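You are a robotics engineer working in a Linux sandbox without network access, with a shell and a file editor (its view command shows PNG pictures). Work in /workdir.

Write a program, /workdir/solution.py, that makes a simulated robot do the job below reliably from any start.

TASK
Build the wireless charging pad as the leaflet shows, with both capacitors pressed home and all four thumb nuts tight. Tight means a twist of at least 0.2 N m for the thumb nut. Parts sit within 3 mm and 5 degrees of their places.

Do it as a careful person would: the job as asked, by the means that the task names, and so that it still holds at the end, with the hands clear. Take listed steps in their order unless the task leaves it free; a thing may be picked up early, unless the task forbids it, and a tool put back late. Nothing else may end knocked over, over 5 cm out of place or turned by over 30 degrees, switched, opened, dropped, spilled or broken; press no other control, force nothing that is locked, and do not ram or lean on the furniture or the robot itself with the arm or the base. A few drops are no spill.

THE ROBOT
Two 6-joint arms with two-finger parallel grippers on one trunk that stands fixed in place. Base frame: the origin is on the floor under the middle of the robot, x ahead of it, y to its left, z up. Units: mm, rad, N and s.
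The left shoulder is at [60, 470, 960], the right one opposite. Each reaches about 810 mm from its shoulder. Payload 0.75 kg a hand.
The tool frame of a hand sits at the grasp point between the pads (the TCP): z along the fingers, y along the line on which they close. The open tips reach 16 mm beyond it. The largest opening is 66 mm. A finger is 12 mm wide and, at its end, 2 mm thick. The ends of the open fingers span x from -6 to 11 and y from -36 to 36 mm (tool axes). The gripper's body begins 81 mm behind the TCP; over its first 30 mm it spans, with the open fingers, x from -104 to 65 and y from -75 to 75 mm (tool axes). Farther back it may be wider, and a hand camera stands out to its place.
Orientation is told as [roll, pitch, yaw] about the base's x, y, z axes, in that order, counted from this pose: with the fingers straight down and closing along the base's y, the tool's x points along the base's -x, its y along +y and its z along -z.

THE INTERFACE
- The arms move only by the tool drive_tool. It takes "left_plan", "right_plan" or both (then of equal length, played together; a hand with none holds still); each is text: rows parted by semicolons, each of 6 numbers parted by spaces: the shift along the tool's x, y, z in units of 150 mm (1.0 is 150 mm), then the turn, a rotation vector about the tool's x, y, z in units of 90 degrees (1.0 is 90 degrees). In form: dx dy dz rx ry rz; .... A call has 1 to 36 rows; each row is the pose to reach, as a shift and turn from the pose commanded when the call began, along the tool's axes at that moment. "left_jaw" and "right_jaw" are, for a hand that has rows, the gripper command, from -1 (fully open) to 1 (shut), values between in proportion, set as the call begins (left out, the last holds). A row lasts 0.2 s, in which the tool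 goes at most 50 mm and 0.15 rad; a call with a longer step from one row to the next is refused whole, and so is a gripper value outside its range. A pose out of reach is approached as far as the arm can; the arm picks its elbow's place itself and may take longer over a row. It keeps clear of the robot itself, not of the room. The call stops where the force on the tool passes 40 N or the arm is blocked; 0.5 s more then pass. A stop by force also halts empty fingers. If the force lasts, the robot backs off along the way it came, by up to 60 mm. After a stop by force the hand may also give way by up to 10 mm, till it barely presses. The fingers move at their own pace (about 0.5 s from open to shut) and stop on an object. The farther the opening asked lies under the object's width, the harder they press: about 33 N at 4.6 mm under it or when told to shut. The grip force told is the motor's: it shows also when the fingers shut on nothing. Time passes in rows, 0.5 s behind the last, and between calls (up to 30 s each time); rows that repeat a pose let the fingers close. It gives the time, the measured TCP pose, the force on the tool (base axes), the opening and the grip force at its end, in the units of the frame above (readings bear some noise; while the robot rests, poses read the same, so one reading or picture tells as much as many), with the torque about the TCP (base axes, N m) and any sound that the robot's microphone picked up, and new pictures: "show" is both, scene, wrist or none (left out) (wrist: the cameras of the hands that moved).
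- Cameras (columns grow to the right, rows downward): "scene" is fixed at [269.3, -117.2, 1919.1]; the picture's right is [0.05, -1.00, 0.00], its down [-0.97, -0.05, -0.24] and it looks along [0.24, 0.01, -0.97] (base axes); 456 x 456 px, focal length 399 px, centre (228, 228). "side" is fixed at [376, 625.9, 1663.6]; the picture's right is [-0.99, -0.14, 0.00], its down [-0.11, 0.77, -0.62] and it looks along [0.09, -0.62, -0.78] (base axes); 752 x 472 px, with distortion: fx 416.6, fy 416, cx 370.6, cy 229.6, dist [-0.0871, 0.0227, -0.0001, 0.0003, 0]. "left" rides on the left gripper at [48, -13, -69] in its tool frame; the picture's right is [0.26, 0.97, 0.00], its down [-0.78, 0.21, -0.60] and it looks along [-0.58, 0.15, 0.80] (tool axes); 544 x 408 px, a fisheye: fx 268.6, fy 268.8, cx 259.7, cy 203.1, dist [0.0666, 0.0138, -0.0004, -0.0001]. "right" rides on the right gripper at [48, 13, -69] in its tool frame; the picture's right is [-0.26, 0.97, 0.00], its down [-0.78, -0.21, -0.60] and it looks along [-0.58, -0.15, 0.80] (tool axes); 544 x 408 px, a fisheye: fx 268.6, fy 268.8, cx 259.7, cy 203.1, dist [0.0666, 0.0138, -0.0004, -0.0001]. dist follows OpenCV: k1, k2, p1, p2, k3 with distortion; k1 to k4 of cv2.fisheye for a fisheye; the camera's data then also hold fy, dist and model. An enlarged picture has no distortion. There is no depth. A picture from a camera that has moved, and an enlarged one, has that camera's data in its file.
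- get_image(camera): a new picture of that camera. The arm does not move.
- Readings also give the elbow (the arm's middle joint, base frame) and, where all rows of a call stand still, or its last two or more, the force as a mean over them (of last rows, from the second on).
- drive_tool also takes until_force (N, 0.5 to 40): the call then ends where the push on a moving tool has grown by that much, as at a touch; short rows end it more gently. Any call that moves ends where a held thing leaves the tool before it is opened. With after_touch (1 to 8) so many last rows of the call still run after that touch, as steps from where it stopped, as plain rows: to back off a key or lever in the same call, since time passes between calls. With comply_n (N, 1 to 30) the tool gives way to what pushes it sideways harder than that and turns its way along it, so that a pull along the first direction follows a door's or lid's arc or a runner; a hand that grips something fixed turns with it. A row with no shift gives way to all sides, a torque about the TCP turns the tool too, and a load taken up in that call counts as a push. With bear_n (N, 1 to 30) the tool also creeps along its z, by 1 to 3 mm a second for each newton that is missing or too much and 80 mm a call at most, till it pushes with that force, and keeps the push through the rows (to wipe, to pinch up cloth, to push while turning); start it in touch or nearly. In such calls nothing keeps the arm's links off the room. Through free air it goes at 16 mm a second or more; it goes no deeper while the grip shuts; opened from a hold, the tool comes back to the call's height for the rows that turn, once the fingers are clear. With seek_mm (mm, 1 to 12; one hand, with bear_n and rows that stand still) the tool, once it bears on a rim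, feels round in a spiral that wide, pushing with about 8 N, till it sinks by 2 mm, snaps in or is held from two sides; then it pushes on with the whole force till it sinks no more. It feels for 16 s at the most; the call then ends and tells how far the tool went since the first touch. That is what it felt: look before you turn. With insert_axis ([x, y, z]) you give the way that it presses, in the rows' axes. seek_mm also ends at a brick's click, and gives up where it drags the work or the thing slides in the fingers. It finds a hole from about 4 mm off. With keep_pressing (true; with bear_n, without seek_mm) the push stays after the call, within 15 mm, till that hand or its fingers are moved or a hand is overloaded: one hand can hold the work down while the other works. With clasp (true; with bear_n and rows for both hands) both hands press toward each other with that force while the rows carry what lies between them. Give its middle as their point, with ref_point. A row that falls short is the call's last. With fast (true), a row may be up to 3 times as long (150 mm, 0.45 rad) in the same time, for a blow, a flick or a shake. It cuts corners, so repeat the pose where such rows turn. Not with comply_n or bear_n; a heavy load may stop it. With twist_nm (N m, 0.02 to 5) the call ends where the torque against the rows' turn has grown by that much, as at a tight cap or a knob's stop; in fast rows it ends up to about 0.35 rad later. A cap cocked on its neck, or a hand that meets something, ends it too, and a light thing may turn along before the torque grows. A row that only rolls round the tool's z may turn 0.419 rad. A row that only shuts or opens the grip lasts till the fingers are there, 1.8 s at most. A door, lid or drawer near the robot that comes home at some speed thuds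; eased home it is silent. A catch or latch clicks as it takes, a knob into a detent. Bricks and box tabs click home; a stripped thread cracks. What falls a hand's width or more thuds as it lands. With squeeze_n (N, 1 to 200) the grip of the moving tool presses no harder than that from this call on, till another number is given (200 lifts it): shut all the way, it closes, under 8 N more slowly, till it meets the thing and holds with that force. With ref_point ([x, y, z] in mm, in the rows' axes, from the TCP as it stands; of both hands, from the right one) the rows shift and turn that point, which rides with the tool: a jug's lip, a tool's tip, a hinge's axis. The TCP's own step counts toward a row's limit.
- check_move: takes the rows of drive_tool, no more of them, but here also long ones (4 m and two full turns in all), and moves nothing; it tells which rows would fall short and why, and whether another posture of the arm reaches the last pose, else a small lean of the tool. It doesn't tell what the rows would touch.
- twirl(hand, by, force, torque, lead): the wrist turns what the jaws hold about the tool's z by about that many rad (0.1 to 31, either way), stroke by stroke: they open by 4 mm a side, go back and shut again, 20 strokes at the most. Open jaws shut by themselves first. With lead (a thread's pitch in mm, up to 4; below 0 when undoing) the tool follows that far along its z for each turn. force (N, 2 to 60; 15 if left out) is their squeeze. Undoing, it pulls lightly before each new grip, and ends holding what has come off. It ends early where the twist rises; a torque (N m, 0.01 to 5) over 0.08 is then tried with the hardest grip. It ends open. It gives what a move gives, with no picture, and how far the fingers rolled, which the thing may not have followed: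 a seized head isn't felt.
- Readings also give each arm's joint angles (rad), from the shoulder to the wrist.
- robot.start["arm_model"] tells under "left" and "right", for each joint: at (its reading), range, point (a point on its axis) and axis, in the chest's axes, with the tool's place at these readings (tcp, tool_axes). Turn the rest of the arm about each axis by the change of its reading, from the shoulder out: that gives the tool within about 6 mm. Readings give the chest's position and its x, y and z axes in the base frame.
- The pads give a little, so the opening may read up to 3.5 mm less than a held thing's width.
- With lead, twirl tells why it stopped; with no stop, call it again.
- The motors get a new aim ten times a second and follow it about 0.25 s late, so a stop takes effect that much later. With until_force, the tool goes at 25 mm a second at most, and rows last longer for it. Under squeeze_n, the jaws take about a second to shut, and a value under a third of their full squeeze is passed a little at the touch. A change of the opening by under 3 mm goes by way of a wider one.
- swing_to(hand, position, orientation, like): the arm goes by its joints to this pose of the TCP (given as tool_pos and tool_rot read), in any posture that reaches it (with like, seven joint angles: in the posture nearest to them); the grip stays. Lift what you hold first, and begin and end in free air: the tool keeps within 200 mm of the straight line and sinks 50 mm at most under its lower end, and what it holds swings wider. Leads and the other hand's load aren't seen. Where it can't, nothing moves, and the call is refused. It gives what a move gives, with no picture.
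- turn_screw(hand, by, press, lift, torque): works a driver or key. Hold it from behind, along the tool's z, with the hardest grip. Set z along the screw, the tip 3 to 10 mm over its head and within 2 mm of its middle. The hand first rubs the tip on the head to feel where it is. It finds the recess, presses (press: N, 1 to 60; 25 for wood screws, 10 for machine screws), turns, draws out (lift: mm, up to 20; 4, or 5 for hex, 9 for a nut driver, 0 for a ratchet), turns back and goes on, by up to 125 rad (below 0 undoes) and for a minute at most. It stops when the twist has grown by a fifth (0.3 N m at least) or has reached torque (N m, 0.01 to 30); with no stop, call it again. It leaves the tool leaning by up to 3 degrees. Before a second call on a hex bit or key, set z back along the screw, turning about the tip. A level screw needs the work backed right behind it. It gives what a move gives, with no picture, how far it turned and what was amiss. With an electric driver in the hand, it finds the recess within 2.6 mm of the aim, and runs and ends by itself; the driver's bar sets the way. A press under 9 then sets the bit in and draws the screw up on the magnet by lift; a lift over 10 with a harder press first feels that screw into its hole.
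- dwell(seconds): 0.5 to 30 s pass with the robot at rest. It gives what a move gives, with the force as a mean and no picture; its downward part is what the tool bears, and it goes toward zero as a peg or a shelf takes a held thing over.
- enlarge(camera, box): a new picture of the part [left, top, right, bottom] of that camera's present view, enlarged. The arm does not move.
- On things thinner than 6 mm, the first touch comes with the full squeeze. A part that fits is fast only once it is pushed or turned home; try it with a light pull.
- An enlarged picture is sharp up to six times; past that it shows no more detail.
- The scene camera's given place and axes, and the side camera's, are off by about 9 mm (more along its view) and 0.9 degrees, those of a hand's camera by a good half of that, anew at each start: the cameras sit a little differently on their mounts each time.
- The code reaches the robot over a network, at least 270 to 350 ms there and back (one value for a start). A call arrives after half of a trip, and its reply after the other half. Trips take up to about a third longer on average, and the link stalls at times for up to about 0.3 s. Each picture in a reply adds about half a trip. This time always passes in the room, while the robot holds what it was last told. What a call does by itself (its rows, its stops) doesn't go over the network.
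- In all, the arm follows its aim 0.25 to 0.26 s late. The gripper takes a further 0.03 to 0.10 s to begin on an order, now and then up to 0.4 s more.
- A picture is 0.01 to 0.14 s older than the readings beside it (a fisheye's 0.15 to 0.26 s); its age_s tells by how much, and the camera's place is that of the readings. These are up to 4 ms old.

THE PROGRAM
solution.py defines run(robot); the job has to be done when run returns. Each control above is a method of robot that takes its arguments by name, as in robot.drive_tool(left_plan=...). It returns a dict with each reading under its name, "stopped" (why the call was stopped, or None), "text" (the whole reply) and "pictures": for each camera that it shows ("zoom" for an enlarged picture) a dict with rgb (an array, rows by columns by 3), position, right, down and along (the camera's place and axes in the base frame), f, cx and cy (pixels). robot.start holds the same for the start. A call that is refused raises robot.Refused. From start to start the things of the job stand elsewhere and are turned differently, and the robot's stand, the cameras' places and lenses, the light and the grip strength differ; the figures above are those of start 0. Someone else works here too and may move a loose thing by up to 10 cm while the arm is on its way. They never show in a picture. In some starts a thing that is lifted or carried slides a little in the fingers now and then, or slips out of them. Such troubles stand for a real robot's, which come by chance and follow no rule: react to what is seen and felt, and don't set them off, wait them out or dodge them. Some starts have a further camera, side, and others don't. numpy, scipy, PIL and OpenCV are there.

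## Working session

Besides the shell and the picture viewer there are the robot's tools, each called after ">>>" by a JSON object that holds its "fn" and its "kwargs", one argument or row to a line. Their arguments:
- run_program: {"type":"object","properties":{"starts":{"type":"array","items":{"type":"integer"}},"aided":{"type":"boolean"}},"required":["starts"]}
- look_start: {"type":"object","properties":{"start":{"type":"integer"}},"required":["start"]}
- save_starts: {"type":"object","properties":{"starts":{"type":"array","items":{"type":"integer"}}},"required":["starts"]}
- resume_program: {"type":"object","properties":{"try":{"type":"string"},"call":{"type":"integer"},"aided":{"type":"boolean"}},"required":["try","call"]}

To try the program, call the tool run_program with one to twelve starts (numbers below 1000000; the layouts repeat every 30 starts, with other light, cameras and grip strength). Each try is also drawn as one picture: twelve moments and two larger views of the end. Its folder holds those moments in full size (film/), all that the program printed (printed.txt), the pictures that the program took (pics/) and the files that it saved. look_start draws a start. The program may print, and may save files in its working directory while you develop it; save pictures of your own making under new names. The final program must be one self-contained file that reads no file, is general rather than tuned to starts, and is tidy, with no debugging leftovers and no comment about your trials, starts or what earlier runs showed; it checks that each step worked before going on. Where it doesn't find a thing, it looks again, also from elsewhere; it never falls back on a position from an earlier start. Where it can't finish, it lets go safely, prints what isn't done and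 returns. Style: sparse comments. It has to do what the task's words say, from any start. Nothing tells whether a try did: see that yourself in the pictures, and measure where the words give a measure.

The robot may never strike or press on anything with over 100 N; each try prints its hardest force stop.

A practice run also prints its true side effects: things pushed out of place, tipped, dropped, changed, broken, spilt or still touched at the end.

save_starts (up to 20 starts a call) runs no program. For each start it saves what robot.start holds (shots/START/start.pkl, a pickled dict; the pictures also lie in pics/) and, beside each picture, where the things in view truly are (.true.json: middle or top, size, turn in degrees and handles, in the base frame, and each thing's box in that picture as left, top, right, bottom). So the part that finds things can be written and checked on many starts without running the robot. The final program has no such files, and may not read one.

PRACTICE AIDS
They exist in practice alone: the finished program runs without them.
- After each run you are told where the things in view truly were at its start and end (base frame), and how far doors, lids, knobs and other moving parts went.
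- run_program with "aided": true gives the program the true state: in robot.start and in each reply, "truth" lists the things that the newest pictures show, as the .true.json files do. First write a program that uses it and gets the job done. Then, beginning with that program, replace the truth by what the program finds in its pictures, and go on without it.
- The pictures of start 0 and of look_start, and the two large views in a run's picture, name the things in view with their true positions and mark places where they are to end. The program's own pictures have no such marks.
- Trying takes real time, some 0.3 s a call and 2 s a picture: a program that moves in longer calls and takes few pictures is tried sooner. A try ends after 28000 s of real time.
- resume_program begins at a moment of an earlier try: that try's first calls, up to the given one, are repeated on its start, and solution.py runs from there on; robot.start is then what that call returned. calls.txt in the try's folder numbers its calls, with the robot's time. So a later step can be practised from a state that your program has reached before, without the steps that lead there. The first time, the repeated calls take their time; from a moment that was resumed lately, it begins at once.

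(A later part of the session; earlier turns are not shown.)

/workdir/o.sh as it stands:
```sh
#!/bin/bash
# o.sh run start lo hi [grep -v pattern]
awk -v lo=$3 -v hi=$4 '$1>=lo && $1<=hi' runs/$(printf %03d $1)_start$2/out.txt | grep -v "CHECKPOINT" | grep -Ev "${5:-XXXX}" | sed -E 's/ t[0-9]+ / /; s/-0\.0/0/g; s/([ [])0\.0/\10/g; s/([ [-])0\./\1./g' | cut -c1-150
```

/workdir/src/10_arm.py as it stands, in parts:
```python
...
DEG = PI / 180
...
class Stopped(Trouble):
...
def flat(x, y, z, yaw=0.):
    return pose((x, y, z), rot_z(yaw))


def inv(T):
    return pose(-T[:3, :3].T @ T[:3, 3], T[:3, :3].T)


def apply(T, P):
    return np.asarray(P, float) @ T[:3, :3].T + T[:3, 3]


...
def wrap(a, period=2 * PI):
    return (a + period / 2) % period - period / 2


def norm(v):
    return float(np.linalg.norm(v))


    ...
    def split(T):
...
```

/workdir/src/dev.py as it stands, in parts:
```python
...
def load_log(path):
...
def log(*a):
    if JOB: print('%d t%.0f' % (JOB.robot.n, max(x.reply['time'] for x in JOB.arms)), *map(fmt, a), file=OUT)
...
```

```bash
cd /workdir && cat > /tmp/b.py <<'E'
exec(open('cx.py').read())
for s in (0,2,7,16):
    last=None; print('\n==',s); 
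    L=load_log(f'runs/023_start{s}/log.pkl')
    marks={int(l.split()[0]):l.split()[2] for l in open(f'runs/023_start{s}/out.txt') if l.split()[2] in('clinch','PROBE','TWIRL','tighten')}
    for e in L:
        if e['n'] in marks and e['n']>150: print('<%s>'%marks[e['n']][:2],end=' ')
        T=e['r'].get('truth') or []
        b=[t for t in T if t['name']=='pad base']
        for t in T:
            if 'nut' in t['name'] and t['centre'][2]>790 and b:
                v=(round(t['centre'][2],1),round(wrap(t['yaw']-b[0]['yaw'],360)))
                if v!=last: print(e['n'],v,end=' ')
                last=v
print(t,[t for t in T if 'nut' in t['name']])
E
OMP_NUM_THREADS=1 python3 /tmp/b.py; grep -E "nut [01]|spun|clinch" runs/023_start16/out.txt | sed -n 1,50p | cut -c1-120
```

```text
== 0
<ti> <cl> <PR> <PR> <PR> <PR> <TW> <ti> <cl> <PR> <PR> <PR> <PR> <TW> 428 (796.0, 132) 429 (843.0, 159) 430 (819.0, 159) 431 (814.0, 159) 432 (837.0, 159) 433 (818.0, 159) 434 (817.0, 159) 435 (814.0, 159) 436 (834.0, 160) 437 (818.0, 160) 438 (810.0, 160) 439 (808.0, 160) 441 (808.0, 161) <ti> 449 (807.0, -137) 451 (806.0, -75) 453 (805.0, -8) 455 (805.0, 53) 457 (804.0, 114) 459 (803.0, 174) 461 (802.0, -126) 462 (802.0, -125) 463 (802.0, 126) 466 (802.0, 125) 467 (802.0, 122) 468 (802.0, 117) 469 (802.0, 115) 471 (802.0, 114) <cl> <PR> <PR> <PR> 498 (802.0, 113) <ti> 522 (802.0, 114) 526 (802.0, 113) 528 (802.0, 114) 548 (802.0, 113) 560 (802.0, 114) <cl> <cl> <cl> <PR> 600 (802.0, 113) <PR> 608 (802.0, 114) <PR> 
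== 2
37 (791.0, -19) <ti> <cl> <PR> <PR> <PR> <TW> 280 (792.0, -30) 281 (844.0, -32) 282 (821.0, -32) 283 (813.0, -32) 285 (837.0, -32) 286 (821.0, -32) 287 (820.0, -32) 288 (811.0, -32) 289 (808.0, -32) <ti> 298 (807.0, 29) 300 (806.0, 90) 301 (806.0, 89) 302 (805.0, 150) 304 (805.0, -148) 306 (804.0, -88) 308 (803.0, -27) 310 (802.0, 72) 313 (802.0, 58) 314 (802.0, 42) 315 (802.0, 28) 316 (802.0, 13) 317 (802.0, -2) 318 (802.0, -17) 319 (802.0, -32) 320 (802.0, -39) 321 (802.0, -45) 322 (802.0, -51) 323 (802.0, -55) 324 (802.0, -57) <cl> 328 (802.0, -58) <PR> <PR> 344 (802.0, -59) <TW> <ti> 382 (802.0, -58) <cl> <PR> <PR> <PR> <ti> 461 (802.0, -59) 467 (802.0, -58) <cl> <PR> 
== 7
<ti> <cl> <PR> <PR> <TW> <ti> <cl> <PR> <PR> <TW> <ti> <cl> <PR> <PR> 405 (843.0, -151) 406 (818.0, -151) 407 (821.0, -152) 408 (810.0, -152) 409 (808.0, -152) <ti> 419 (807.0, -88) 421 (806.0, -29) 423 (805.0, 31) 425 (805.0, 91) 427 (804.0, 152) 428 (804.0, 151) 429 (803.0, -148) 431 (802.0, -5) 433 (802.0, -4) 434 (802.0, -18) 435 (802.0, -33) 436 (802.0, -49) 437 (802.0, -63) 438 (802.0, -78) 439 (802.0, -93) 440 (802.0, -107) 441 (802.0, -122) 442 (802.0, -137) 443 (802.0, -152) 444 (802.0, -164) 445 (802.0, -170) 446 (802.0, -175) 447 (802.0, -176) 451 (802.0, -177) <cl> 452 (802.0, -178) <PR> 
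== 16
<ti> <ti> <cl> <PR> <PR> <PR> <PR> <TW> <ti> <cl> <cl> <cl> <PR> <PR> <PR> <PR> 411 (793.0, -147) 412 (845.0, 139) 413 (819.0, 139) 414 (813.0, 139) 415 (835.0, 139) 416 (818.0, 139) 418 (811.0, 139) 419 (808.0, 139) 421 (808.0, 138) <ti> 429 (807.0, -164) 431 (806.0, -103) 433 (805.0, -43) 435 (805.0, 15) 437 (804.0, 76) 439 (803.0, 137) 441 (802.0, -21) 443 (802.0, -20) 444 (802.0, -35) 445 (802.0, -50) 446 (802.0, -64) 447 (802.0, -79) 448 (802.0, -94) 449 (802.0, -108) 450 (802.0, -123) 451 (802.0, -138) 452 (802.0, -153) 453 (802.0, -168) 454 (802.0, 177) 455 (802.0, 163) 456 (802.0, 148) 457 (802.0, 133) 458 (802.0, 127) 459 (802.0, 121) 460 (802.0, 116) 461 (802.0, 111) 463 (802.0, 110) <cl> <PR> <PR> <PR> 489 (802.0, 109) <TW> <ti> 539 (802.0, 110) <cl> <PR> <PR> <PR> {'name': 'thumb nut', 'centre': [313.0, 133.0, 802.0], 'size': [25.0, 25.0, 14.0], 'yaw': 22.0, 'tilt': 0, 'foot_top_z': [795.0, 809.0]} [{'name': 'thumb nut', 'centre': [313.0, 133.0, 802.0], 'size': [25.0, 25.0, 14.0], 'yaw': 22.0, 'tilt': 0, 'foot_top_z': [795.0, 809.0]}]
32 t119 found thumb nut 0.71/1.66 (403,-388,747 t0) 0.71/1.65 (349,-175,752 t0) 0.65/1.60 (557,-61,752 t0) 0.57/1.36 (30
187 t537 refit thumb nut 0.71 202 True [0.1 0.2 0.3 -0.0 -0.0 0.0]
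211 t604 inspect thumb nut 0.81 409 [0.3 -0.1 6.4 2.2 0.5 0.0]
212 t609 nut 0.65 204 seen 4.96 expected 6.45
215 t620 spun 41 [-0.6 -0.1 -0.4 -0.3 0.0 0.1] g 10
216 t625 nut 0.53 204 seen 5.40 expected 5.02
217 t631 spun 41 [-0.2 0.6 0.6 -0.1 -0.2 -0.0] g 13
218 t636 nut 0.49 204 seen 4.83 expected 4.34
219 t642 spun 41 [-0.3 0.0 0.8 0.2 0.1 0.1] g 12
220 t647 nut 0.52 204 seen 4.18 expected 3.50
221 t653 spun 41 [-0.3 -1.1 0.2 -0.3 0.2 -0.3] g 11
222 t658 nut 0.54 204 seen 3.08 expected 2.87
223 t664 spun 41 [-0.5 0.8 -0.1 0.2 -0.0 -0.1] g 10
224 t668 nut 0.53 204 seen 2.38 expected 2.12
225 t675 spun 41 [-0.5 0.6 0.4 0.3 -0.0 -0.0] g 9
226 t679 nut 0.52 204 seen 1.90 expected 1.39
227 t686 spun 41 [-0.2 0.6 0.5 -0.3 0.2 -0.2] g 9
228 t690 nut 0.56 204 seen 1.06 expected 0.76
234 t711 nut 0.65 204 seen 1.03 expected 0.27
246 t733 clinch 8 43 36 27 21 34 38 33 tight g 34 [1.0 -1.0 -0.3 -0.3 -0.3 0.7]
249 t739 nut 0.65 201 seen -0.96 expected 0.00
250 t744 nut 0.62 203 seen 0.87 expected -0.38
258 t761 nut 0.66 203 seen -0.17 expected -0.18
266 t778 nut 0.69 204 seen 0.50 expected -0.18
274 t798 nut 0.63 204 seen 0.76 expected 0.02
282 t819 nut 0.67 204 seen 0.92 expected 0.22
290 t848 refit thumb nut 0.75 208 True [-0.2 0.3 0.4 -0.0 -0.1 0.0]
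303 t880 inspect thumb nut 0.81 412 [0.1 0.1 5.8 2.2 0.5 0.0]
304 t884 nut 0.80 206 seen 5.64 expected 5.83
307 t895 spun 16 [-0.5 -0.8 -0.4 -0.1 0.0 -0.0] g 9
308 t898 nut 0.79 208 seen 5.38 expected 5.44
309 t903 spun 16 [0.9 -0.6 0.9 -0.1 0.2 0.0] g 10
310 t907 nut 0.80 206 seen 5.10 expected 5.10
311 t912 spun 16 [-0.3 -0.2 1.6 0.2 0.1 0.1] g 13
312 t916 nut 0.81 206 seen 4.79 expected 4.79
313 t921 spun 16 [0.3 0.0 1.6 0.2 -0.1 0.3] g 12
314 t924 nut 0.82 206 seen 4.49 expected 4.48
315 t930 spun 16 [0.1 -0.1 0.7 0.0 -0.0 0.2] g 9
316 t933 nut 0.78 206 seen 4.13 expected 4.17
317 t938 spun 16 [1.7 -0.5 1.4 0.2 -0.2 -0.2] g 9
318 t942 nut 0.78 208 seen 3.84 expected 3.84
319 t947 spun 16 [0.9 -0.4 0.9 0.0 0.1 0.2] g 13
320 t950 nut 0.82 206 seen 3.51 expected 3.53
321 t956 spun 16 [-0.0 0.1 0.7 0.0 -0.2 -0.0] g 12
322 t959 nut 0.81 206 seen 3.20 expected 3.21
323 t964 spun 16 [-0.0 0.3 1.1 -0.0 -0.1 -0.1] g 10
324 t968 nut 0.82 206 seen 2.92 expected 2.89
325 t973 spun 16 [-0.4 0.1 0.2 -0.1 -0.2 -0.1] g 9
326 t976 nut 0.79 206 seen 2.55 expected 2.59
327 t982 spun 16 [-0.1 0.1 0.2 0.4 -0.3 0.0] g 13
```

```bash
cd /workdir && for s in 5 19 26; do echo == $s; grep -E "carry|inspect|TROUBLE|HEARD|found cap|routes| in " runs/023_start$s/out.txt | cut -c1-170 | head -70; done
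```

```text
== 5
32 t119 found capacitor 0.79/1.52 (449,426,750 t90) 0.87/1.41 (370,136,764 t31)
32 t119 carry spacer r(383,-109,760 t0) w16 l0 q1.28 g9 -> r(359,-133,760 t0) w16 l0 q1.45 g9 stop
43 t159 carry ferrite bar l(380,29,746 t0) w15 l6 q1.04 g9 -> l(431,161,751 t0) w15 l6 q1.40 g9 stop
69 t233 routes capacitor [8.9 8.1]
69 t233 carry capacitor r(370,136,764 t31) w42 l43 q0.83 g9 -> r(531,-49,773 t0) w42 l15 q0.52 g9 seat
83 t282 routes capacitor [8.1 2.0]
83 t282 carry capacitor r(429,-281,766 t0) w42 l30 q1.08 g9 -> r(531,-49,773 t0) w42 l30 q0.88 g9 seat
84 t287 routes capacitor [8.1 2.0]
84 t287 carry capacitor r(433,-279,766 t0) w42 l23 q1.20 g5 -> r(531,-49,773 t0) w42 l23 q0.72 g9 seat
98 t329 found capacitor 0.72/1.61 (468,-457,750 t90)
98 t329 routes capacitor [8.1 8.2]
98 t329 carry capacitor l(449,426,750 t90) w42 l0 q1.73 g9 -> l(425,233,755 t90) w42 l0 q1.54 g9 stop
110 t366 routes capacitor [3.5 8.2]
110 t366 carry capacitor l(424,233,755 t90) w42 l45 q1.73 g9 -> l(523,71,773 t0) w42 l45 q1.09 g9 seat
123 t405 HEARD snap
127 t417 inspect capacitor 0.88 501 [2.1 0.3 0.2 -0.8 4.1 0.0]
130 t430 inspect capacitor 0.82 1224 [2.0 0.4 0.3 -0.9 4.0 0.2]
130 t430 found capacitor
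130 t430 routes capacitor [8.2]
130 t430 carry capacitor r(468,-457,750 t90) w42 l0 q1.66 g9 -> r(425,-277,755 t90) w42 l0 q1.64 g5 stop
142 t471 routes capacitor [4.2]
142 t471 carry capacitor r(425,-276,755 t90) w42 l45 q1.70 g9 -> r(531,-49,773 t0) w42 l45 q1.08 g9 seat
155 t508 HEARD snap
159 t520 inspect capacitor 0.91 455 [0.7 0.8 -0.3 -0.0 2.3 -0.4]
175 t582 found capacitor
191 t648 found capacitor
207 t713 found capacitor
223 t779 found capacitor
239 t843 found capacitor 0.75/1.53 (525,71,773 t176)
239 t843 routes capacitor [1000.0]
243 t862 routes capacitor [1000.0]
243 t862 TROUBLE a capacitor is out of reach
245 t866 routes capacitor [1000.0]
248 t881 routes capacitor [1000.0]
248 t881 TROUBLE a capacitor is out of reach
250 t886 routes capacitor [1000.0]
253 t900 routes capacitor [1000.0]
253 t900 TROUBLE a capacitor is out of reach
255 t905 routes capacitor [1000.0]
258 t919 routes capacitor [1000.0]
258 t919 TROUBLE a capacitor is out of reach
260 t924 routes capacitor [1000.0]
263 t938 routes capacitor [1000.0]
263 t938 TROUBLE a capacitor is out of reach
265 t943 routes capacitor [1000.0]
268 t958 routes capacitor [1000.0]
268 t958 TROUBLE a capacitor is out of reach
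270 t963 routes capacitor [1000.0]
273 t977 routes capacitor [1000.0]
273 t977 TROUBLE a capacitor is out of reach
275 t982 routes capacitor [1000.0]
278 t996 routes capacitor [1000.0]
278 t996 TROUBLE a capacitor is out of reach
280 t1001 routes capacitor [1000.0]
283 t1016 routes capacitor [1000.0]
283 t1016 TROUBLE a capacitor is out of reach
285 t1021 routes capacitor [1000.0]
288 t1035 routes capacitor [1000.0]
288 t1035 TROUBLE a capacitor is out of reach
290 t1040 routes capacitor [1000.0]
293 t1054 routes capacitor [1000.0]
293 t1054 TROUBLE a capacitor is out of reach
295 t1059 routes capacitor [1000.0]
298 t1074 routes capacitor [1000.0]
298 t1074 TROUBLE a capacitor is out of reach
300 t1079 routes capacitor [1000.0]
303 t1093 routes capacitor [1000.0]
303 t1093 TROUBLE a capacitor is out of reach
305 t1098 routes capacitor [1000.0]
308 t1112 routes capacitor [1000.0]
== 19
32 t119 found capacitor 0.87/1.64 (538,437,766 t0) 0.76/1.56 (368,470,750 t90)
32 t119 carry thumb nut l(335,38,747 t0) w25 l0 q1.11 g9 -> l(376,213,752 t0) w25 l0 q1.66 g9 stop
44 t163 carry thumb nut r(464,-56,747 t0) w25 l15 q0.98 g9 -> r(388,-165,752 t0) w25 l15 q1.70 g9 stop
56 t199 carry spacer r(381,-81,760 t0) w16 l0 q1.15 g9 -> r(430,-117,765 t0) w16 l0 q1.11 g9 stop
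67 t228 carry spacer r(338,-15,760 t0) w16 l0 q0.97 g9 -> r(304,-99,760 t0) w16 l0 q1.48 g9 stop
78 t258 carry ferrite bar l(323,102,746 t0) w50 l0 q1.45 g8 -> l(400,285,751 t0) w50 l0 q1.75 g8 stop
90 t294 carry ferrite bar r(299,-21,746 t0) w15 l0 q1.13 g9 -> r(388,-123,751 t0) w15 l0 q1.31 g9 stop
116 t367 routes capacitor [0.8 9.8]
116 t367 carry capacitor l(538,437,766 t0) w20 l15 q1.56 g9 -> l(506,74,773 t0) w20 l15 q0.77 g9 seat
129 t402 HEARD snap
133 t414 inspect capacitor 0.88 458 [0.1 0.3 -0.7 -0.5 -1.3 0.5]
133 t414 routes capacitor [9.8]
133 t414 carry capacitor l(368,470,750 t90) w42 l45 q1.95 g9 -> l(322,9,772 t0) w42 l45 q1.54 g9 stop
144 t449 routes capacitor [1.1]
144 t449 carry capacitor r(324,5,772 t0) w42 l23 q1.37 g9 -> r(509,-46,773 t0) w42 l23 q0.77 g9 seat
146 t460 routes capacitor [1.1]
146 t460 carry capacitor r(322,3,772 t0) w42 l23 q1.39 g9 -> r(509,-46,773 t0) w42 l23 q0.77 g9 seat
164 t500 in [-2.7 -2.2 -1.3 -0.2 0.2 -0.1]
168 t512 inspect capacitor 0.85 501 [-3.0 -1.7 -1.1 0.5 -0.9 0.2]
171 t525 inspect capacitor 0.86 1225 [-3.0 -1.9 -1.0 0.1 -0.7 0.2]
171 t525 found capacitor 0.91/1.69 (507,-48,773 t180)
171 t525 routes capacitor [1000.0]
174 t541 routes capacitor [1000.0]
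174 t541 carry spacer r(431,-116,765 t0) w16 l0 q1.10 g9 -> r(424,-171,765 t0) w16 l0 q1.34 g9 stop
185 t571 routes capacitor [1000.0]
188 t584 routes capacitor [1000.0]
188 t584 TROUBLE a capacitor is out of reach
190 t590 routes capacitor [1000.0]
193 t604 routes capacitor [1000.0]
193 t604 TROUBLE a capacitor is out of reach
195 t609 routes capacitor [1000.0]
198 t623 routes capacitor [1000.0]
198 t623 TROUBLE a capacitor is out of reach
200 t628 routes capacitor [1000.0]
203 t643 routes capacitor [1000.0]
203 t643 TROUBLE a capacitor is out of reach
205 t648 routes capacitor [1000.0]
208 t662 routes capacitor [1000.0]
208 t662 TROUBLE a capacitor is out of reach
210 t667 routes capacitor [1000.0]
213 t682 routes capacitor [1000.0]
213 t682 TROUBLE a capacitor is out of reach
215 t687 routes capacitor [1000.0]
218 t701 routes capacitor [1000.0]
218 t701 TROUBLE a capacitor is out of reach
220 t706 routes capacitor [1000.0]
223 t720 routes capacitor [1000.0]
223 t720 TROUBLE a capacitor is out of reach
225 t725 routes capacitor [1000.0]
228 t739 routes capacitor [1000.0]
228 t739 TROUBLE a capacitor is out of reach
230 t745 routes capacitor [1000.0]
233 t759 routes capacitor [1000.0]
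233 t759 TROUBLE a capacitor is out of reach
235 t764 routes capacitor [1000.0]
238 t779 routes capacitor [1000.0]
238 t779 TROUBLE a capacitor is out of reach
240 t784 routes capacitor [1000.0]
243 t798 routes capacitor [1000.0]
243 t798 TROUBLE a capacitor is out of reach
245 t803 routes capacitor [1000.0]
248 t818 routes capacitor [1000.0]
248 t818 TROUBLE a capacitor is out of reach
250 t823 routes capacitor [1000.0]
253 t837 routes capacitor [1000.0]
253 t837 TROUBLE a capacitor is out of reach
255 t842 routes capacitor [1000.0]
258 t856 routes capacitor [1000.0]
258 t856 TROUBLE a capacitor is out of reach
260 t862 routes capacitor [1000.0]
== 26
32 t121 found capacitor 0.72/1.40 (693,529,761 t0) 0.66/1.39 (668,438,759 t96)
32 t121 carry thumb nut l(421,97,747 t0) w25 l0 q1.07 g9 -> l(419,191,747 t0) w25 l0 q1.43 g9 stop
44 t167 carry thumb nut l(446,46,747 t0) w25 l7 q0.88 g9 -> l(515,263,752 t0) w25 l8 q1.34 g9 stop
55 t197 carry thumb nut r(426,-11,747 t0) w25 l15 q0.98 g9 -> r(407,-79,747 t0) w25 l15 q1.36 g9 stop
81 t270 routes capacitor [2.4 1000.0]
81 t270 carry capacitor l(693,529,761 t0) w20 l30 q0.84 g9 -> l(581,129,773 t0) w20 l30 q0.73 g9 seat
97 t321 HEARD snap
101 t336 inspect capacitor 0.82 417 [0.3 0.0 -0.5 0.4 -2.5 -0.2]
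101 t336 routes capacitor [1000.0]
104 t350 routes capacitor [1000.0]
104 t350 TROUBLE a capacitor is out of reach
106 t356 routes capacitor [1000.0]
109 t370 routes capacitor [1000.0]
109 t370 TROUBLE a capacitor is out of reach
111 t376 routes capacitor [1000.0]
114 t391 routes capacitor [1000.0]
114 t391 TROUBLE a capacitor is out of reach
116 t397 routes capacitor [1000.0]
119 t411 routes capacitor [1000.0]
119 t411 TROUBLE a capacitor is out of reach
121 t417 routes capacitor [1000.0]
124 t432 routes capacitor [1000.0]
124 t432 TROUBLE a capacitor is out of reach
126 t437 routes capacitor [1000.0]
129 t452 routes capacitor [1000.0]
129 t452 TROUBLE a capacitor is out of reach
131 t458 routes capacitor [1000.0]
134 t472 routes capacitor [1000.0]
134 t472 TROUBLE a capacitor is out of reach
136 t478 routes capacitor [1000.0]
139 t492 routes capacitor [1000.0]
139 t492 TROUBLE a capacitor is out of reach
141 t498 routes capacitor [1000.0]
144 t513 routes capacitor [1000.0]
144 t513 TROUBLE a capacitor is out of reach
146 t519 routes capacitor [1000.0]
149 t533 routes capacitor [1000.0]
149 t533 TROUBLE a capacitor is out of reach
151 t540 routes capacitor [1000.0]
154 t554 routes capacitor [1000.0]
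154 t554 TROUBLE a capacitor is out of reach
156 t560 routes capacitor [1000.0]
159 t575 routes capacitor [1000.0]
159 t575 TROUBLE a capacitor is out of reach
161 t581 routes capacitor [1000.0]
164 t596 routes capacitor [1000.0]
164 t596 TROUBLE a capacitor is out of reach
166 t602 routes capacitor [1000.0]
169 t616 routes capacitor [1000.0]
169 t616 TROUBLE a capacitor is out of reach
171 t622 routes capacitor [1000.0]
174 t636 routes capacitor [1000.0]
174 t636 TROUBLE a capacitor is out of reach
176 t642 routes capacitor [1000.0]
179 t657 routes capacitor [1000.0]
179 t657 TROUBLE a capacitor is out of reach
181 t663 routes capacitor [1000.0]
184 t677 routes capacitor [1000.0]
184 t677 TROUBLE a capacitor is out of reach
186 t684 routes capacitor [1000.0]
189 t698 routes capacitor [1000.0]
189 t698 TROUBLE a capacitor is out of reach
191 t704 routes capacitor [1000.0]
194 t719 routes capacitor [1000.0]
194 t719 TROUBLE a capacitor is out of reach
196 t725 routes capacitor [1000.0]
199 t739 routes capacitor [1000.0]
199 t739 TROUBLE a capacitor is out of reach
201 t746 routes capacitor [1000.0]
204 t760 routes capacitor [1000.0]
```

```bash
cd /workdir && ./o.sh 23 5 69 131 'base|home'; echo; ./o.sh 23 19 133 171 'base|home'
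```

```text
69 routes capacitor [8.9 8.1]
69 carry capacitor r(370,136,764 t31) w42 l43 q0.83 g9 -> r(531,-49,773 t0) w42 l15 q0.52 g9 seat
71 refit capacitor .86 511 False [.3 -.2 .4 0 -2.4 1.1]
74 reached [-2.3 1.2 -1.9 .3 0 .5]
75 shut 43.20 of 42 27.50
75 held .41/0.22 226 px 27.7 NEW [6.0 -.2 2.0 -.3 26.4 -.1] w 43.2
78 held .34/0.34 226 px .8  [.2 -.1 .2 0 .5 0] w 43.2
80 down [-.2 -.4 -.3 -.1 0 -.2]
83 refit capacitor .49 226 True [-8.2 -9.2 0 0 0 10.8]
83 routes capacitor [8.1 2.0]
83 carry capacitor r(429,-281,766 t0) w42 l30 q1.08 g9 -> r(531,-49,773 t0) w42 l30 q0.88 g9 seat
84 refit capacitor .53 124 True [4.7 2.0 0 0 0 .3]
84 routes capacitor [8.1 2.0]
84 carry capacitor r(433,-279,766 t0) w42 l23 q1.20 g5 -> r(531,-49,773 t0) w42 l23 q0.72 g9 seat
85 refit capacitor .58 124 True [-.5 -1.0 0 0 0 0]
87 reached [-2.0 .3 -.5 .5 .6 .3]
88 shut 40.90 of 42 28.30
88 held .55/0.22 226 px 23.7 NEW [1.3 0 8.1 -.1 24.9 0] w 40.9
90 held .59/0.58 226 px .6  [.3 .1 -.3 0 -.7 .1] w 40.9
92 down [-.5 .1 -1.7 .1 .2 -.1]
95 refit capacitor .47 226 True [.5 -1.2 -.1 0 0 1.5]
98 found capacitor .72/1.61 (468,-457,750 t90)
98 routes capacitor [8.1 8.2]
98 carry capacitor l(449,426,750 t90) w42 l0 q1.73 g9 -> l(425,233,755 t90) w42 l0 q1.54 g9 stop
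100 refit capacitor .88 252 True [0 .1 -.3 .1 0 .2]
102 reached [-2.0 1.0 .9 .3 .3 -.2]
103 shut 40.90 of 42 28.00
103 held .79/0.64 177 px 1.1 NEW [-.7 .2 .5 0 1.3 .1] w 40.9
103 skew [.6 -1.3] [-.2 .2 .6 -1.1 -.5 0]
105 held .94/0.47 209 px 5.3 NEW [.1 0 3.1 -.2 5.5 0] w 40.9
107 down [-.9 .4 0 0 -.1 -.1]
110 refit capacitor .88 246 True [.1 -.3 -.2 -.1 .1 -.2]
110 routes capacitor [3.5 8.2]
110 carry capacitor l(424,233,755 t90) w42 l45 q1.73 g9 -> l(523,71,773 t0) w42 l45 q1.09 g9 seat
112 refit capacitor .81 245 True [.3 .9 0 0 -.1 -.7]
114 reached [-1.7 .9 .5 .1 .2 0]
115 shut 40.90 of 42 28.20
115 held .54/0.39 232 px 1.5 NEW [.1 0 -.8 .1 2.9 -.2] w 40.9
117 held .82/0.58 173 px 6.3 NEW [-.9 0 -1.5 -.2 -8.9 -.1] w 40.9
118 held .79/0.77 168 px .5  [0 0 0 0 -.8 -.2] w 40.9
118 lined up [0 0] [.3 -.8 11.4 -.2 -.2 0]
119 press [1.0 -.7 5.9 -.3 -.3 .3] [-5.3 5.8 4.4]
120 press [1.2 -.3 5.0 -.7 -.1 .5] [-3.6 4.2 5.8]
121 press [1.4 -.4 4.0 -.5 .2 .5] [-2.7 4.2 9.0]
122 press [1.6 -.6 3.4 -.6 .2 .4] [2.0 -1.6 9.6]
123 HEARD snap
123 press [1.5 -.3 1.2 -.6 .2 .3] [3.3 -2.1 10.2]
123 press [1.5 -.3 1.2 -.6 .2 .3] [3.3 -2.1 10.2]
123 press [1.5 -.3 1.2 -.6 .2 .3] [3.3 -2.1 10.2]
127 inspect capacitor .88 501 [2.1 .3 .2 -.8 4.1 0]
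130 inspect capacitor .82 1224 [2.0 .4 .3 -.9 4.0 .2]
130 found capacitor
130 routes capacitor [8.2]
130 carry capacitor r(468,-457,750 t90) w42 l0 q1.66 g9 -> r(425,-277,755 t90) w42 l0 q1.64 g5 stop

133 inspect capacitor .88 458 [.1 .3 -.7 -.5 -1.3 .5]
133 routes capacitor [9.8]
133 carry capacitor l(368,470,750 t90) w42 l45 q1.95 g9 -> l(322,9,772 t0) w42 l45 q1.54 g9 stop
134 refit capacitor .92 182 True [-.5 1.8 -1.0 -.4 0 .5]
136 reached [-.5 .7 .2 0 .4 -.1]
137 shut 40.80 of 42 30.90
137 held .83/0.46 178 px 2.1 NEW [-.2 .6 -.3 -.4 -.8 .3] w 40.8
137 skew [-.1 .9] [0 .1 0 -.8 0 0]
139 held .77/0.77 226 px .6  [-.5 .1 .5 0 -.1 .1] w 40.8
141 down [-.9 -2.2 -4.9 -.3 -.1 0]
144 refit capacitor .64 201 True [2.7 -1.5 0 .2 0 -.2]
144 routes capacitor [1.1]
144 carry capacitor r(324,5,772 t0) w42 l23 q1.37 g9 -> r(509,-46,773 t0) w42 l23 q0.77 g9 seat
146 refit capacitor .52 226 True [-2.3 -2.2 0 .1 -.1 -1.7]
146 routes capacitor [1.1]
146 carry capacitor r(322,3,772 t0) w42 l23 q1.39 g9 -> r(509,-46,773 t0) w42 l23 q0.77 g9 seat
147 refit capacitor .56 226 True [-.4 .1 -.1 .2 -.1 1.2]
150 reached [-.8 -.5 -.2 0 0 .3]
151 shut 40.80 of 42 31.00
151 held .82/0.38 225 px 5.9 NEW [-2.2 -.1 6.9 .1 .8 .1] w 40.8
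153 held .86/0.79 172 px .5  [.2 0 -.5 -.2 .2 -.2] w 40.8
154 held .83/0.78 225 px .7  [.1 0 0 0 1.1 -.1] w 40.8
154 lined up [0 0] [.2 1.5 11.2 .3 -.3 .2]
155 held .83/0.78 225 px .8  [.1 -.1 -.1 .1 1.1 -.1] w 40.8
155 lined up [0 0] [.1 .3 11.6 .3 -.1 .2]
156 press [-.5 -.2 1.6 0 0 .1] [-.6 -2.3 1.5]
157 press [-1.5 -.9 -1.2 -.3 .2 .1] [-3.5 -5.4 3.9]
158 press [-1.5 -.8 -1.2 -.3 .3 0] [-.1 -1.3 7.6]
159 press [-1.5 -.6 -1.3 -.4 .2 0] [1.8 1.9 12.6]
160 press [-1.6 -.7 -1.4 -.3 .2 -.1] [1.1 -.7 13.3]
161 press [-1.9 -.9 -1.5 -.2 .1 -.1] [2.9 1.8 14.8]
162 press [-2.3 -1.2 -1.6 -.2 .2 -.1] [8.4 8.7 19.4]
164 held .78/0.76 225 px .5  [-.1 -.1 .1 .2 .7 -.1] w 40.8
164 in [-2.7 -2.2 -1.3 -.2 .2 -.1]
168 inspect capacitor .85 501 [-3.0 -1.7 -1.1 .5 -.9 .2]
171 inspect capacitor .86 1225 [-3.0 -1.9 -1.0 .1 -.7 .2]
171 found capacitor .91/1.69 (507,-48,773 t180)
171 routes capacitor [1000.0]
```

```bash
cd /workdir && cat > /tmp/b.py <<'E'
exec(open('cx.py').read())
for s in (5,6,9,13,15,19,22,26):
    L=load_log(f'runs/023_start{s}/log.pkl'); print('==',s)
    print('  start',[(t['centre'],t['size'],t['yaw'],t['tilt']) for t in L[0]['r']['truth'] if 'cap' in t['name']])
    for l in open(f'runs/023_start{s}/out.txt'):
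        if 'inspect cap' in l:
            n=int(l.split()[0]); T=L[n]['r']['truth']; b=[t for t in T if t['name']=='pad base'][0]; B=flat(*b['centre'][:2],751,(b['yaw']+90)*DEG)@flat(-24,0,0)
            print('  ',l.strip()[-50:],[(apply(inv(B),t['centre']).round(1),round(wrap(t['yaw']-b['yaw'],180)),t['tilt'],t['size']) for t in T if 'cap' in t['name'] and norm(np.array(t['centre'])-b['centre'])<130])
E
OMP_NUM_THREADS=1 python3 /tmp/b.py; for k in capacitor "ferrite bar" spacer "thumb nut" coil cover; do echo $k; cat runs/02[13]_start*/out.txt | grep "refit $k" | sed "s/.*refit $k //" | awk '{printf "%s ", substr($1,3)}' | tr ' ' '\n' | sort | tr '\n' ' '; echo; done
```

```text
== 5
  start [([447.0, 425.0, 750.0], [42.0, 20.0, 36.0], -156.0, 90), ([369.0, 139.0, 762.0], [42.0, 20.0, 36.0], 150.0, 33)]
   pect capacitor 0.88 501 [2.1 0.3 0.2 -0.8 4.1 0.0] [(array([121.4,  59.4,  20. ]), 0, 6, [42.0, 20.0, 36.0])]
   ect capacitor 0.82 1224 [2.0 0.4 0.3 -0.9 4.0 0.2] [(array([121.4,  59.4,  20. ]), 0, 6, [42.0, 20.0, 36.0])]
   ct capacitor 0.91 455 [0.7 0.8 -0.3 -0.0 2.3 -0.4] [(array([121.4,  59.4,  20. ]), 0, 5, [42.0, 20.0, 36.0]), (array([121. , -60.9,  19. ]), 0, 3, [42.0, 20.0, 36.0])]
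== 6
  start [([390.0, 452.0, 750.0], [42.0, 20.0, 36.0], 74.0, 90), ([500.0, 413.0, 763.0], [42.0, 20.0, 36.0], -18.0, 0)]
   ct capacitor 0.85 497 [1.5 0.2 -0.1 -1.1 2.7 -0.4] [(array([121.1,  59.9,  20. ]), 0, 4, [42.0, 20.0, 36.0])]
   t capacitor 0.92 390 [0.1 -0.3 -0.4 0.4 -1.7 -0.1] [(array([121.1,  59.9,  20. ]), 0, 3, [42.0, 20.0, 36.0]), (array([119.5, -60.5,  19. ]), 0, 0, [42.0, 20.0, 36.0])]
== 9
  start [([672.0, 194.0, 750.0], [42.0, 20.0, 36.0], 38.0, 90), ([444.0, 425.0, 758.0], [42.0, 20.0, 36.0], -179.0, 0)]
   t capacitor 0.80 502 [-0.1 -0.3 -0.7 1.3 -0.9 0.2] [(array([119.1, -59.7,  19. ]), 0, 1, [42.0, 20.0, 36.0])]
   t capacitor 0.91 501 [0.7 0.1 -0.9 -0.7 -1.3 -0.5] [(array([120. ,  60.4,  19. ]), 0, 0, [42.0, 20.0, 36.0]), (array([120.2, -60.7,  19. ]), 0, 1, [42.0, 20.0, 36.0])]
== 13
  start [([569.0, 431.0, 764.0], [42.0, 20.0, 36.0], 115.0, 3), ([723.0, 384.0, 758.0], [42.0, 20.0, 36.0], -95.0, 75)]
   t capacitor 0.89 399 [-0.2 0.1 -0.2 -0.2 -3.0 0.7] [(array([119.7,  60.9,  19. ]), 1, 2, [42.0, 20.0, 36.0])]
   ct capacitor 0.87 434 [0.9 -0.2 0.1 -0.3 1.7 -0.7] [(array([119.7,  60.9,  19. ]), 1, 1, [42.0, 20.0, 36.0]), (array([121.2, -59.7,  19. ]), 1, 2, [42.0, 20.0, 36.0])]
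== 15
  start [([429.0, 535.0, 758.0], [42.0, 20.0, 36.0], -68.0, 0), ([614.0, 516.0, 750.0], [42.0, 20.0, 36.0], -23.0, 90)]
    capacitor 0.75 502 [0.0 -0.1 -0.2 -1.5 -0.6 -0.1] [(array([119.7,  60.7,  19. ]), 0, 1, [42.0, 20.0, 36.0])]
   ect capacitor 0.86 411 [0.3 0.0 -0.2 0.7 0.1 -0.6] [(array([119.8,  59.7,  19. ]), 0, 1, [42.0, 20.0, 36.0]), (array([120.5, -59.6,  19. ]), 0, 1, [42.0, 20.0, 36.0])]
== 19
  start [([367.0, 468.0, 750.0], [42.0, 20.0, 36.0], 179.0, 90), ([537.0, 438.0, 764.0], [42.0, 20.0, 36.0], 157.0, 0)]
   ct capacitor 0.88 458 [0.1 0.3 -0.7 -0.5 -1.3 0.5] [(array([120.2,  59. ,  19. ]), 0, 1, [42.0, 20.0, 36.0])]
   t capacitor 0.85 501 [-3.0 -1.7 -1.1 0.5 -0.9 0.2] [(array([117. , -60.3,  25. ]), 1, 180, [42.0, 20.0, 36.0]), (array([119.2,  60.7,  19. ]), 0, 1, [42.0, 20.0, 36.0])]
    capacitor 0.86 1225 [-3.0 -1.9 -1.0 0.1 -0.7 0.2] [(array([117. , -60.3,  25. ]), 1, 180, [42.0, 20.0, 36.0]), (array([119.2,  60.7,  19. ]), 0, 1, [42.0, 20.0, 36.0])]
== 22
  start [([483.0, 408.0, 755.0], [42.0, 20.0, 36.0], -68.0, 90), ([724.0, 380.0, 750.0], [42.0, 20.0, 36.0], 59.0, 90)]
   ect capacitor 0.86 501 [1.3 0.3 0.1 -1.5 1.6 -0.4] [(array([121.1,  60.3,  20. ]), 0, 3, [42.0, 20.0, 36.0])]
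    capacitor 0.93 367 [0.2 -0.5 -0.2 -0.1 -1.0 -0.4] [(array([120., -59.,  20.]), 0, 0, [42.0, 20.0, 36.0]), (array([120.,  61.,  20.]), 0, 3, [42.0, 20.0, 36.0])]
== 26
  start [([687.0, 532.0, 758.0], [42.0, 20.0, 36.0], -137.0, 0), ([660.0, 442.0, 759.0], [42.0, 20.0, 36.0], 55.0, 81)]
   ct capacitor 0.82 417 [0.3 0.0 -0.5 0.4 -2.5 -0.2] [(array([119.2,  60.7,  19. ]), 0, 0, [42.0, 20.0, 36.0])]
capacitor
47 49 52 52 53 54 55 55 55 55 55 55 56 56 56 56 56 56 56 57 57 57 57 57 57 57 58 59 59 59 61 64 65 66 66 66 66 66 67 67 67 67 67 67 68 68 69 70 71 71 71 72 72 74 75 76 77 77 78 78 78 79 79 79 79 79 79 79 79 79 80 80 80 80 80 80 80 80 80 80 80 81 81 81 81 81 81 81 81 81 81 81 81 81 81 81 81 82 83 83 83 83 84 84 85 85 85 85 86 86 86 86 87 87 87 87 87 87 88 88 88 88 88 88 88 88 88 89 89 89 89 89 89 89 89 89 89 90 90 90 90 91 91 91 91 91 92 92 92 92 92 93 93 94 94 94 94 94 94 94 95 95 95 95 95 95 95 95 95 95 95 95 95 95 96 96 96 
ferrite bar
14 44 66 67 68 71 72 72 73 73 74 75 76 77 77 78 78 78 79 79 79 80 80 80 80 80 80 80 80 80 80 80 80 81 81 81 81 82 82 83 83 83 83 84 84 85 85 85 85 86 86 86 86 86 86 88 88 88 88 88 88 88 88 89 89 89 89 89 90 90 91 91 91 91 92 92 92 92 92 92 93 93 93 94 94 94 94 95 95 95 95 95 95 95 95 95 95 95 95 96 96 96 96 96 96 96 96 96 96 97 97 97 97 97 
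spacer
00 00 31 36 66 73 75 78 83 83 83 83 83 84 84 84 84 84 85 85 85 86 86 86 86 86 86 86 86 86 86 86 86 87 87 87 87 87 87 87 87 87 87 88 88 88 88 88 88 88 88 88 88 88 88 88 88 89 89 89 89 89 89 89 89 89 90 90 90 90 90 90 90 90 90 90 90 91 91 91 91 91 91 91 91 92 92 92 92 92 92 93 93 93 
thumb nut
26 49 49 50 50 50 50 52 52 52 54 62 64 65 66 67 67 67 67 68 68 68 69 69 69 69 69 69 70 70 70 70 70 71 71 72 72 72 72 72 72 72 73 73 73 73 74 74 75 75 75 75 75 75 76 76 76 76 76 77 78 78 78 78 78 78 79 79 79 79 80 80 81 81 81 82 82 83 84 84 85 85 85 86 86 87 88 89 89 
coil
31 65 70 70 70 71 72 
cover
62 64 64 64 76 76 79 80 84 
```

```bash
cd /workdir && cat > /tmp/b.py <<'E'
exec(open('cx.py').read())
for s in (5,6,9,13,15,19,22,26):
    L=load_log(f'runs/023_start{s}/log.pkl'); print('==',s)
    for l in open(f'runs/023_start{s}/out.txt'):
        if 'carry cap' in l and 'seat' in l: print('  ',l.split()[0],l.split('->')[1].strip())
    last={}
    for e in L:
        T=e['r'].get('truth') or []; b=[t for t in T if t['name']=='pad base']
        if not b: continue
        b=b[0]; B=flat(*b['centre'][:2],751,(b['yaw']+90)*DEG)@flat(-24,0,0)
        for t in T:
            p=apply(inv(B),t['centre'])
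            if 'cap' in t['name'] and abs(p[0]-120)<6 and abs(abs(p[1])-60)<6 and p[2]<31:
                k=p[1]>0; v=(t['tilt'],round(p[2]))
                if last.get(k)!=v: print(' %s%d t%d:%s'%('+' if k else '-',e['n'],e['r']['time'],v),'SNAP' if 'snap' in str(e['r'].get('heard')) else '',end='')
                last[k]=v
    print()
E
OMP_NUM_THREADS=1 python3 /tmp/b.py; for s in 6 13 22; do grep -E "press|lined|HEARD" runs/023_start$s/out.txt | uniq -f3 | cut -c1-90; done
```

```text
== 5
   69 r(531,-49,773 t0) w42 l15 q0.52 g9 seat
   83 r(531,-49,773 t0) w42 l30 q0.88 g9 seat
   84 r(531,-49,773 t0) w42 l23 q0.72 g9 seat
   110 l(523,71,773 t0) w42 l45 q1.09 g9 seat
   142 r(531,-49,773 t0) w42 l45 q1.08 g9 seat
 +118 t399:(5, 30)  +119 t400:(5, 24)  +120 t402:(6, 24)  +121 t403:(6, 23)  +122 t405:(6, 22)  +123 t406:(6, 20) SNAP +149 t497:(5, 20)  -150 t501:(3, 30)  -151 t503:(2, 25)  -152 t504:(2, 24)  -153 t505:(3, 22)  -154 t507:(3, 21)  -155 t508:(3, 19) SNAP
== 6
   105 l(575,53,773 t0) w42 l45 q0.84 g9 seat
   138 r(566,-67,773 t0) w42 l30 q0.66 g9 seat
 +114 t371:(2, 30)  +115 t375:(5, 29)  +116 t379:(4, 30)  +117 t380:(4, 25)  +118 t382:(4, 24)  +121 t386:(4, 23)  +122 t388:(4, 20)  +137 t435:(3, 20)  -148 t478:(1, 30)  -149 t479:(1, 26)  -150 t481:(1, 24)  -151 t482:(1, 23)  -152 t484:(1, 22)  -156 t489:(0, 19) SNAP
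== 9
   80 r(504,-104,773 t0) w20 l15 q0.91 g9 seat
   112 l(507,16,773 t0) w42 l45 q0.92 g9 seat
 -89 t306:(1, 26)  -90 t307:(1, 24)  -91 t309:(1, 23)  -92 t310:(1, 22)  -94 t313:(1, 19) SNAP +121 t408:(8, 30)  +122 t412:(8, 29)  +123 t414:(8, 24)  +125 t417:(8, 23)  +126 t418:(8, 22)  +127 t420:(8, 20)  +128 t421:(6, 20)  +129 t423:(0, 19) SNAP
== 13
   80 l(573,83,773 t0) w42 l30 q0.71 g9 seat
   124 r(583,-36,773 t0) w42 l45 q0.73 g9 seat
 +88 t299:(1, 27)  +90 t307:(3, 30)  +91 t309:(3, 25)  +93 t312:(3, 24)  +94 t313:(3, 22)  +95 t315:(2, 19) SNAP +118 t388:(1, 19)  -134 t443:(2, 25)  -135 t445:(2, 24)  -136 t446:(3, 24)  -138 t449:(3, 19) SNAP -140 t452:(2, 19) 
== 15
   70 l(267,40,773 t0) w42 l0 q1.31 g9 seat
   99 l(284,159,773 t0) w42 l45 q1.18 g9 seat
 +78 t264:(0, 24)  +79 t265:(0, 22)  +82 t270:(0, 21)  +84 t273:(0, 17) SNAP +85 t274:(0, 18)  +86 t276:(1, 19)  -107 t350:(1, 25)  -108 t351:(0, 24)  +111 t355:(0, 19) SNAP -111 t355:(2, 19) SNAP +113 t359:(1, 19)  -113 t359:(1, 19) 
== 19
   116 l(506,74,773 t0) w20 l15 q0.77 g9 seat
   144 r(509,-46,773 t0) w42 l23 q0.77 g9 seat
   146 r(509,-46,773 t0) w42 l23 q0.77 g9 seat
 +123 t392:(1, 30)  +124 t396:(1, 29)  +125 t397:(1, 25)  +126 t399:(1, 24)  +127 t400:(1, 23)  +128 t402:(1, 21)  +129 t403:(1, 19) SNAP -156 t488:(180, 28)  -157 t490:(180, 25)  -163 t499:(179, 25)  -165 t502:(179, 26)  -166 t503:(180, 25) 
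== 22
   72 l(527,75,773 t0) w42 l45 q1.12 g9 seat
   103 r(529,-45,773 t0) w42 l30 q0.81 g9 seat
 +79 t277:(3, 29)  +81 t283:(3, 25)  +82 t284:(3, 24)  +84 t287:(4, 21)  +86 t290:(4, 20) SNAP +88 t293:(3, 20)  -114 t386:(0, 26)  -115 t388:(0, 24)  -116 t389:(1, 22)  -119 t394:(1, 20) SNAP -120 t395:(0, 20) 
== 26
   81 l(581,129,773 t0) w20 l30 q0.73 g9 seat
 +90 t305:(0, 29)  +92 t313:(0, 30)  +93 t316:(1, 30)  +94 t318:(0, 24)  +97 t322:(0, 19) SNAP
113 t367 lined up [0.0 0.0] [1.5 -0.8 13.7 -0.4 -0.2 -0.0]
114 t371 lined up [0.0 0.0] [-0.7 0.2 11.1 -0.3 -2.2 0.2]
115 t375 lined up [0.0 0.0] [1.3 0.2 9.7 -0.1 0.1 0.0]
116 t379 lined up [0.0 0.0] [0.7 -0.7 11.1 0.1 -0.4 -0.2]
117 t381 press [1.4 -0.5 5.6 -0.2 -0.6 -0.1] [-5.3 5.1 2.7]
118 t382 press [1.3 -0.3 4.8 -0.4 -0.6 0.3] [-1.5 -0.1 3.3]
119 t384 press [1.3 -0.3 4.2 -0.5 -0.5 0.2] [-0.6 0.0 7.9]
120 t385 press [1.3 -0.3 4.1 -0.3 -0.3 0.2] [-0.1 1.7 9.5]
121 t387 press [1.7 -0.5 3.2 -0.6 -0.4 0.2] [6.6 -5.9 12.9]
122 t388 press [1.4 -0.1 0.8 -0.7 -0.2 0.5] [11.7 -10.7 11.8]
123 t388 HEARD snap
123 t390 press [1.1 -0.0 0.3 -0.5 -0.1 0.2] [9.3 -6.5 14.0]
147 t474 lined up [0.0 0.0] [-1.1 2.6 11.0 0.1 -0.2 0.2]
148 t478 lined up [0.0 0.0] [0.1 0.8 9.8 0.2 0.0 0.1]
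149 t480 press [1.0 -0.3 5.8 0.2 0.0 0.3] [0.7 0.8 2.0]
150 t481 press [-0.3 0.0 3.1 0.0 -0.1 0.4] [3.7 2.7 6.2]
151 t483 press [-0.4 0.2 2.3 0.0 -0.1 0.5] [7.2 5.7 7.1]
152 t484 press [-0.6 0.4 1.6 -0.0 -0.2 0.3] [8.5 6.1 7.7]
153 t486 press [-0.6 0.6 1.2 -0.0 -0.3 0.3] [13.9 11.9 10.5]
154 t487 press [-0.9 0.3 0.9 0.0 -0.1 0.5] [3.7 1.1 13.8]
155 t488 press [-1.0 0.3 0.5 0.0 -0.1 0.4] [12.8 8.7 14.3]
156 t488 HEARD snap
88 t299 lined up [0.0 0.0] [1.6 0.7 8.7 -0.4 4.0 0.1]
89 t304 lined up [0.0 0.0] [1.7 -0.5 13.2 -0.2 -0.4 -0.1]
90 t307 lined up [0.0 0.0] [0.2 -0.5 10.6 -0.2 -0.1 0.1]
91 t309 press [0.1 -0.3 4.7 -0.3 -0.1 0.2] [-6.4 5.2 4.1]
92 t311 press [0.1 -0.8 4.5 -0.5 -0.1 0.2] [-2.9 1.3 7.5]
93 t312 press [-0.3 0.1 4.2 -0.4 -0.1 0.4] [-4.0 3.8 10.0]
94 t314 press [-1.1 0.0 2.0 -0.4 0.0 0.5] [-0.7 0.4 9.6]
95 t314 HEARD snap
95 t315 press [-1.2 -0.0 -0.6 -0.3 0.3 0.4] [-1.7 0.8 12.9]
132 t438 lined up [0.0 0.0] [0.9 0.2 13.0 0.4 -0.1 -0.2]
133 t442 lined up [0.0 0.0] [0.9 0.4 13.7 0.2 -0.4 -0.1]
134 t444 press [2.3 0.2 5.6 0.0 -0.6 -0.2] [-4.1 -5.2 4.6]
135 t445 press [2.5 0.2 5.2 0.1 -0.6 -0.0] [-3.3 -3.1 7.6]
136 t447 press [2.3 -0.1 4.6 0.1 -0.4 -0.1] [-3.1 -3.7 10.7]
137 t448 press [2.2 -0.1 4.3 0.2 -0.4 -0.1] [1.0 2.8 13.8]
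138 t448 HEARD snap
138 t449 press [1.4 -0.4 0.3 0.4 -0.1 -0.1] [5.2 3.6 13.2]
79 t278 lined up [0.0 0.0] [1.2 -1.0 10.3 -0.1 0.0 -0.2]
80 t281 lined up [0.0 0.0] [0.7 -0.6 10.2 -0.1 0.1 0.1]
81 t283 press [1.0 -0.5 6.1 -0.4 -0.2 0.2] [-3.0 3.1 4.0]
82 t285 press [1.5 -0.4 5.4 -0.6 -0.2 0.3] [-0.5 -1.0 6.0]
83 t286 press [1.2 -0.4 5.1 -0.6 -0.2 0.3] [-2.3 1.5 9.2]
84 t288 press [0.5 -0.2 2.6 -0.7 0.2 0.3] [1.8 -1.8 8.8]
85 t289 press [0.5 -0.5 2.1 -0.9 0.1 0.3] [7.8 -6.3 10.6]
86 t289 HEARD snap
86 t290 press [0.5 -0.3 1.2 -1.0 0.2 0.2] [7.5 -6.8 13.6]
113 t385 lined up [0.0 0.0] [0.6 -0.2 12.4 -0.2 -0.2 -0.0]
114 t387 press [0.1 1.4 4.6 -0.0 -0.5 -0.1] [0.0 -0.2 1.9]
115 t388 press [-0.3 1.5 2.9 0.1 -0.3 -0.1] [0.5 -0.1 6.2]
116 t390 press [-0.5 1.1 1.0 0.1 -0.5 0.3] [1.7 0.2 6.7]
117 t391 press [-0.4 1.0 1.0 0.1 -0.5 0.2] [2.2 0.0 10.4]
118 t393 press [-0.4 1.0 0.7 0.1 -0.5 0.2] [8.6 7.6 11.7]
119 t393 HEARD snap
119 t394 press [-0.4 0.7 -0.7 0.3 -0.4 0.3] [11.3 8.8 12.4]
```

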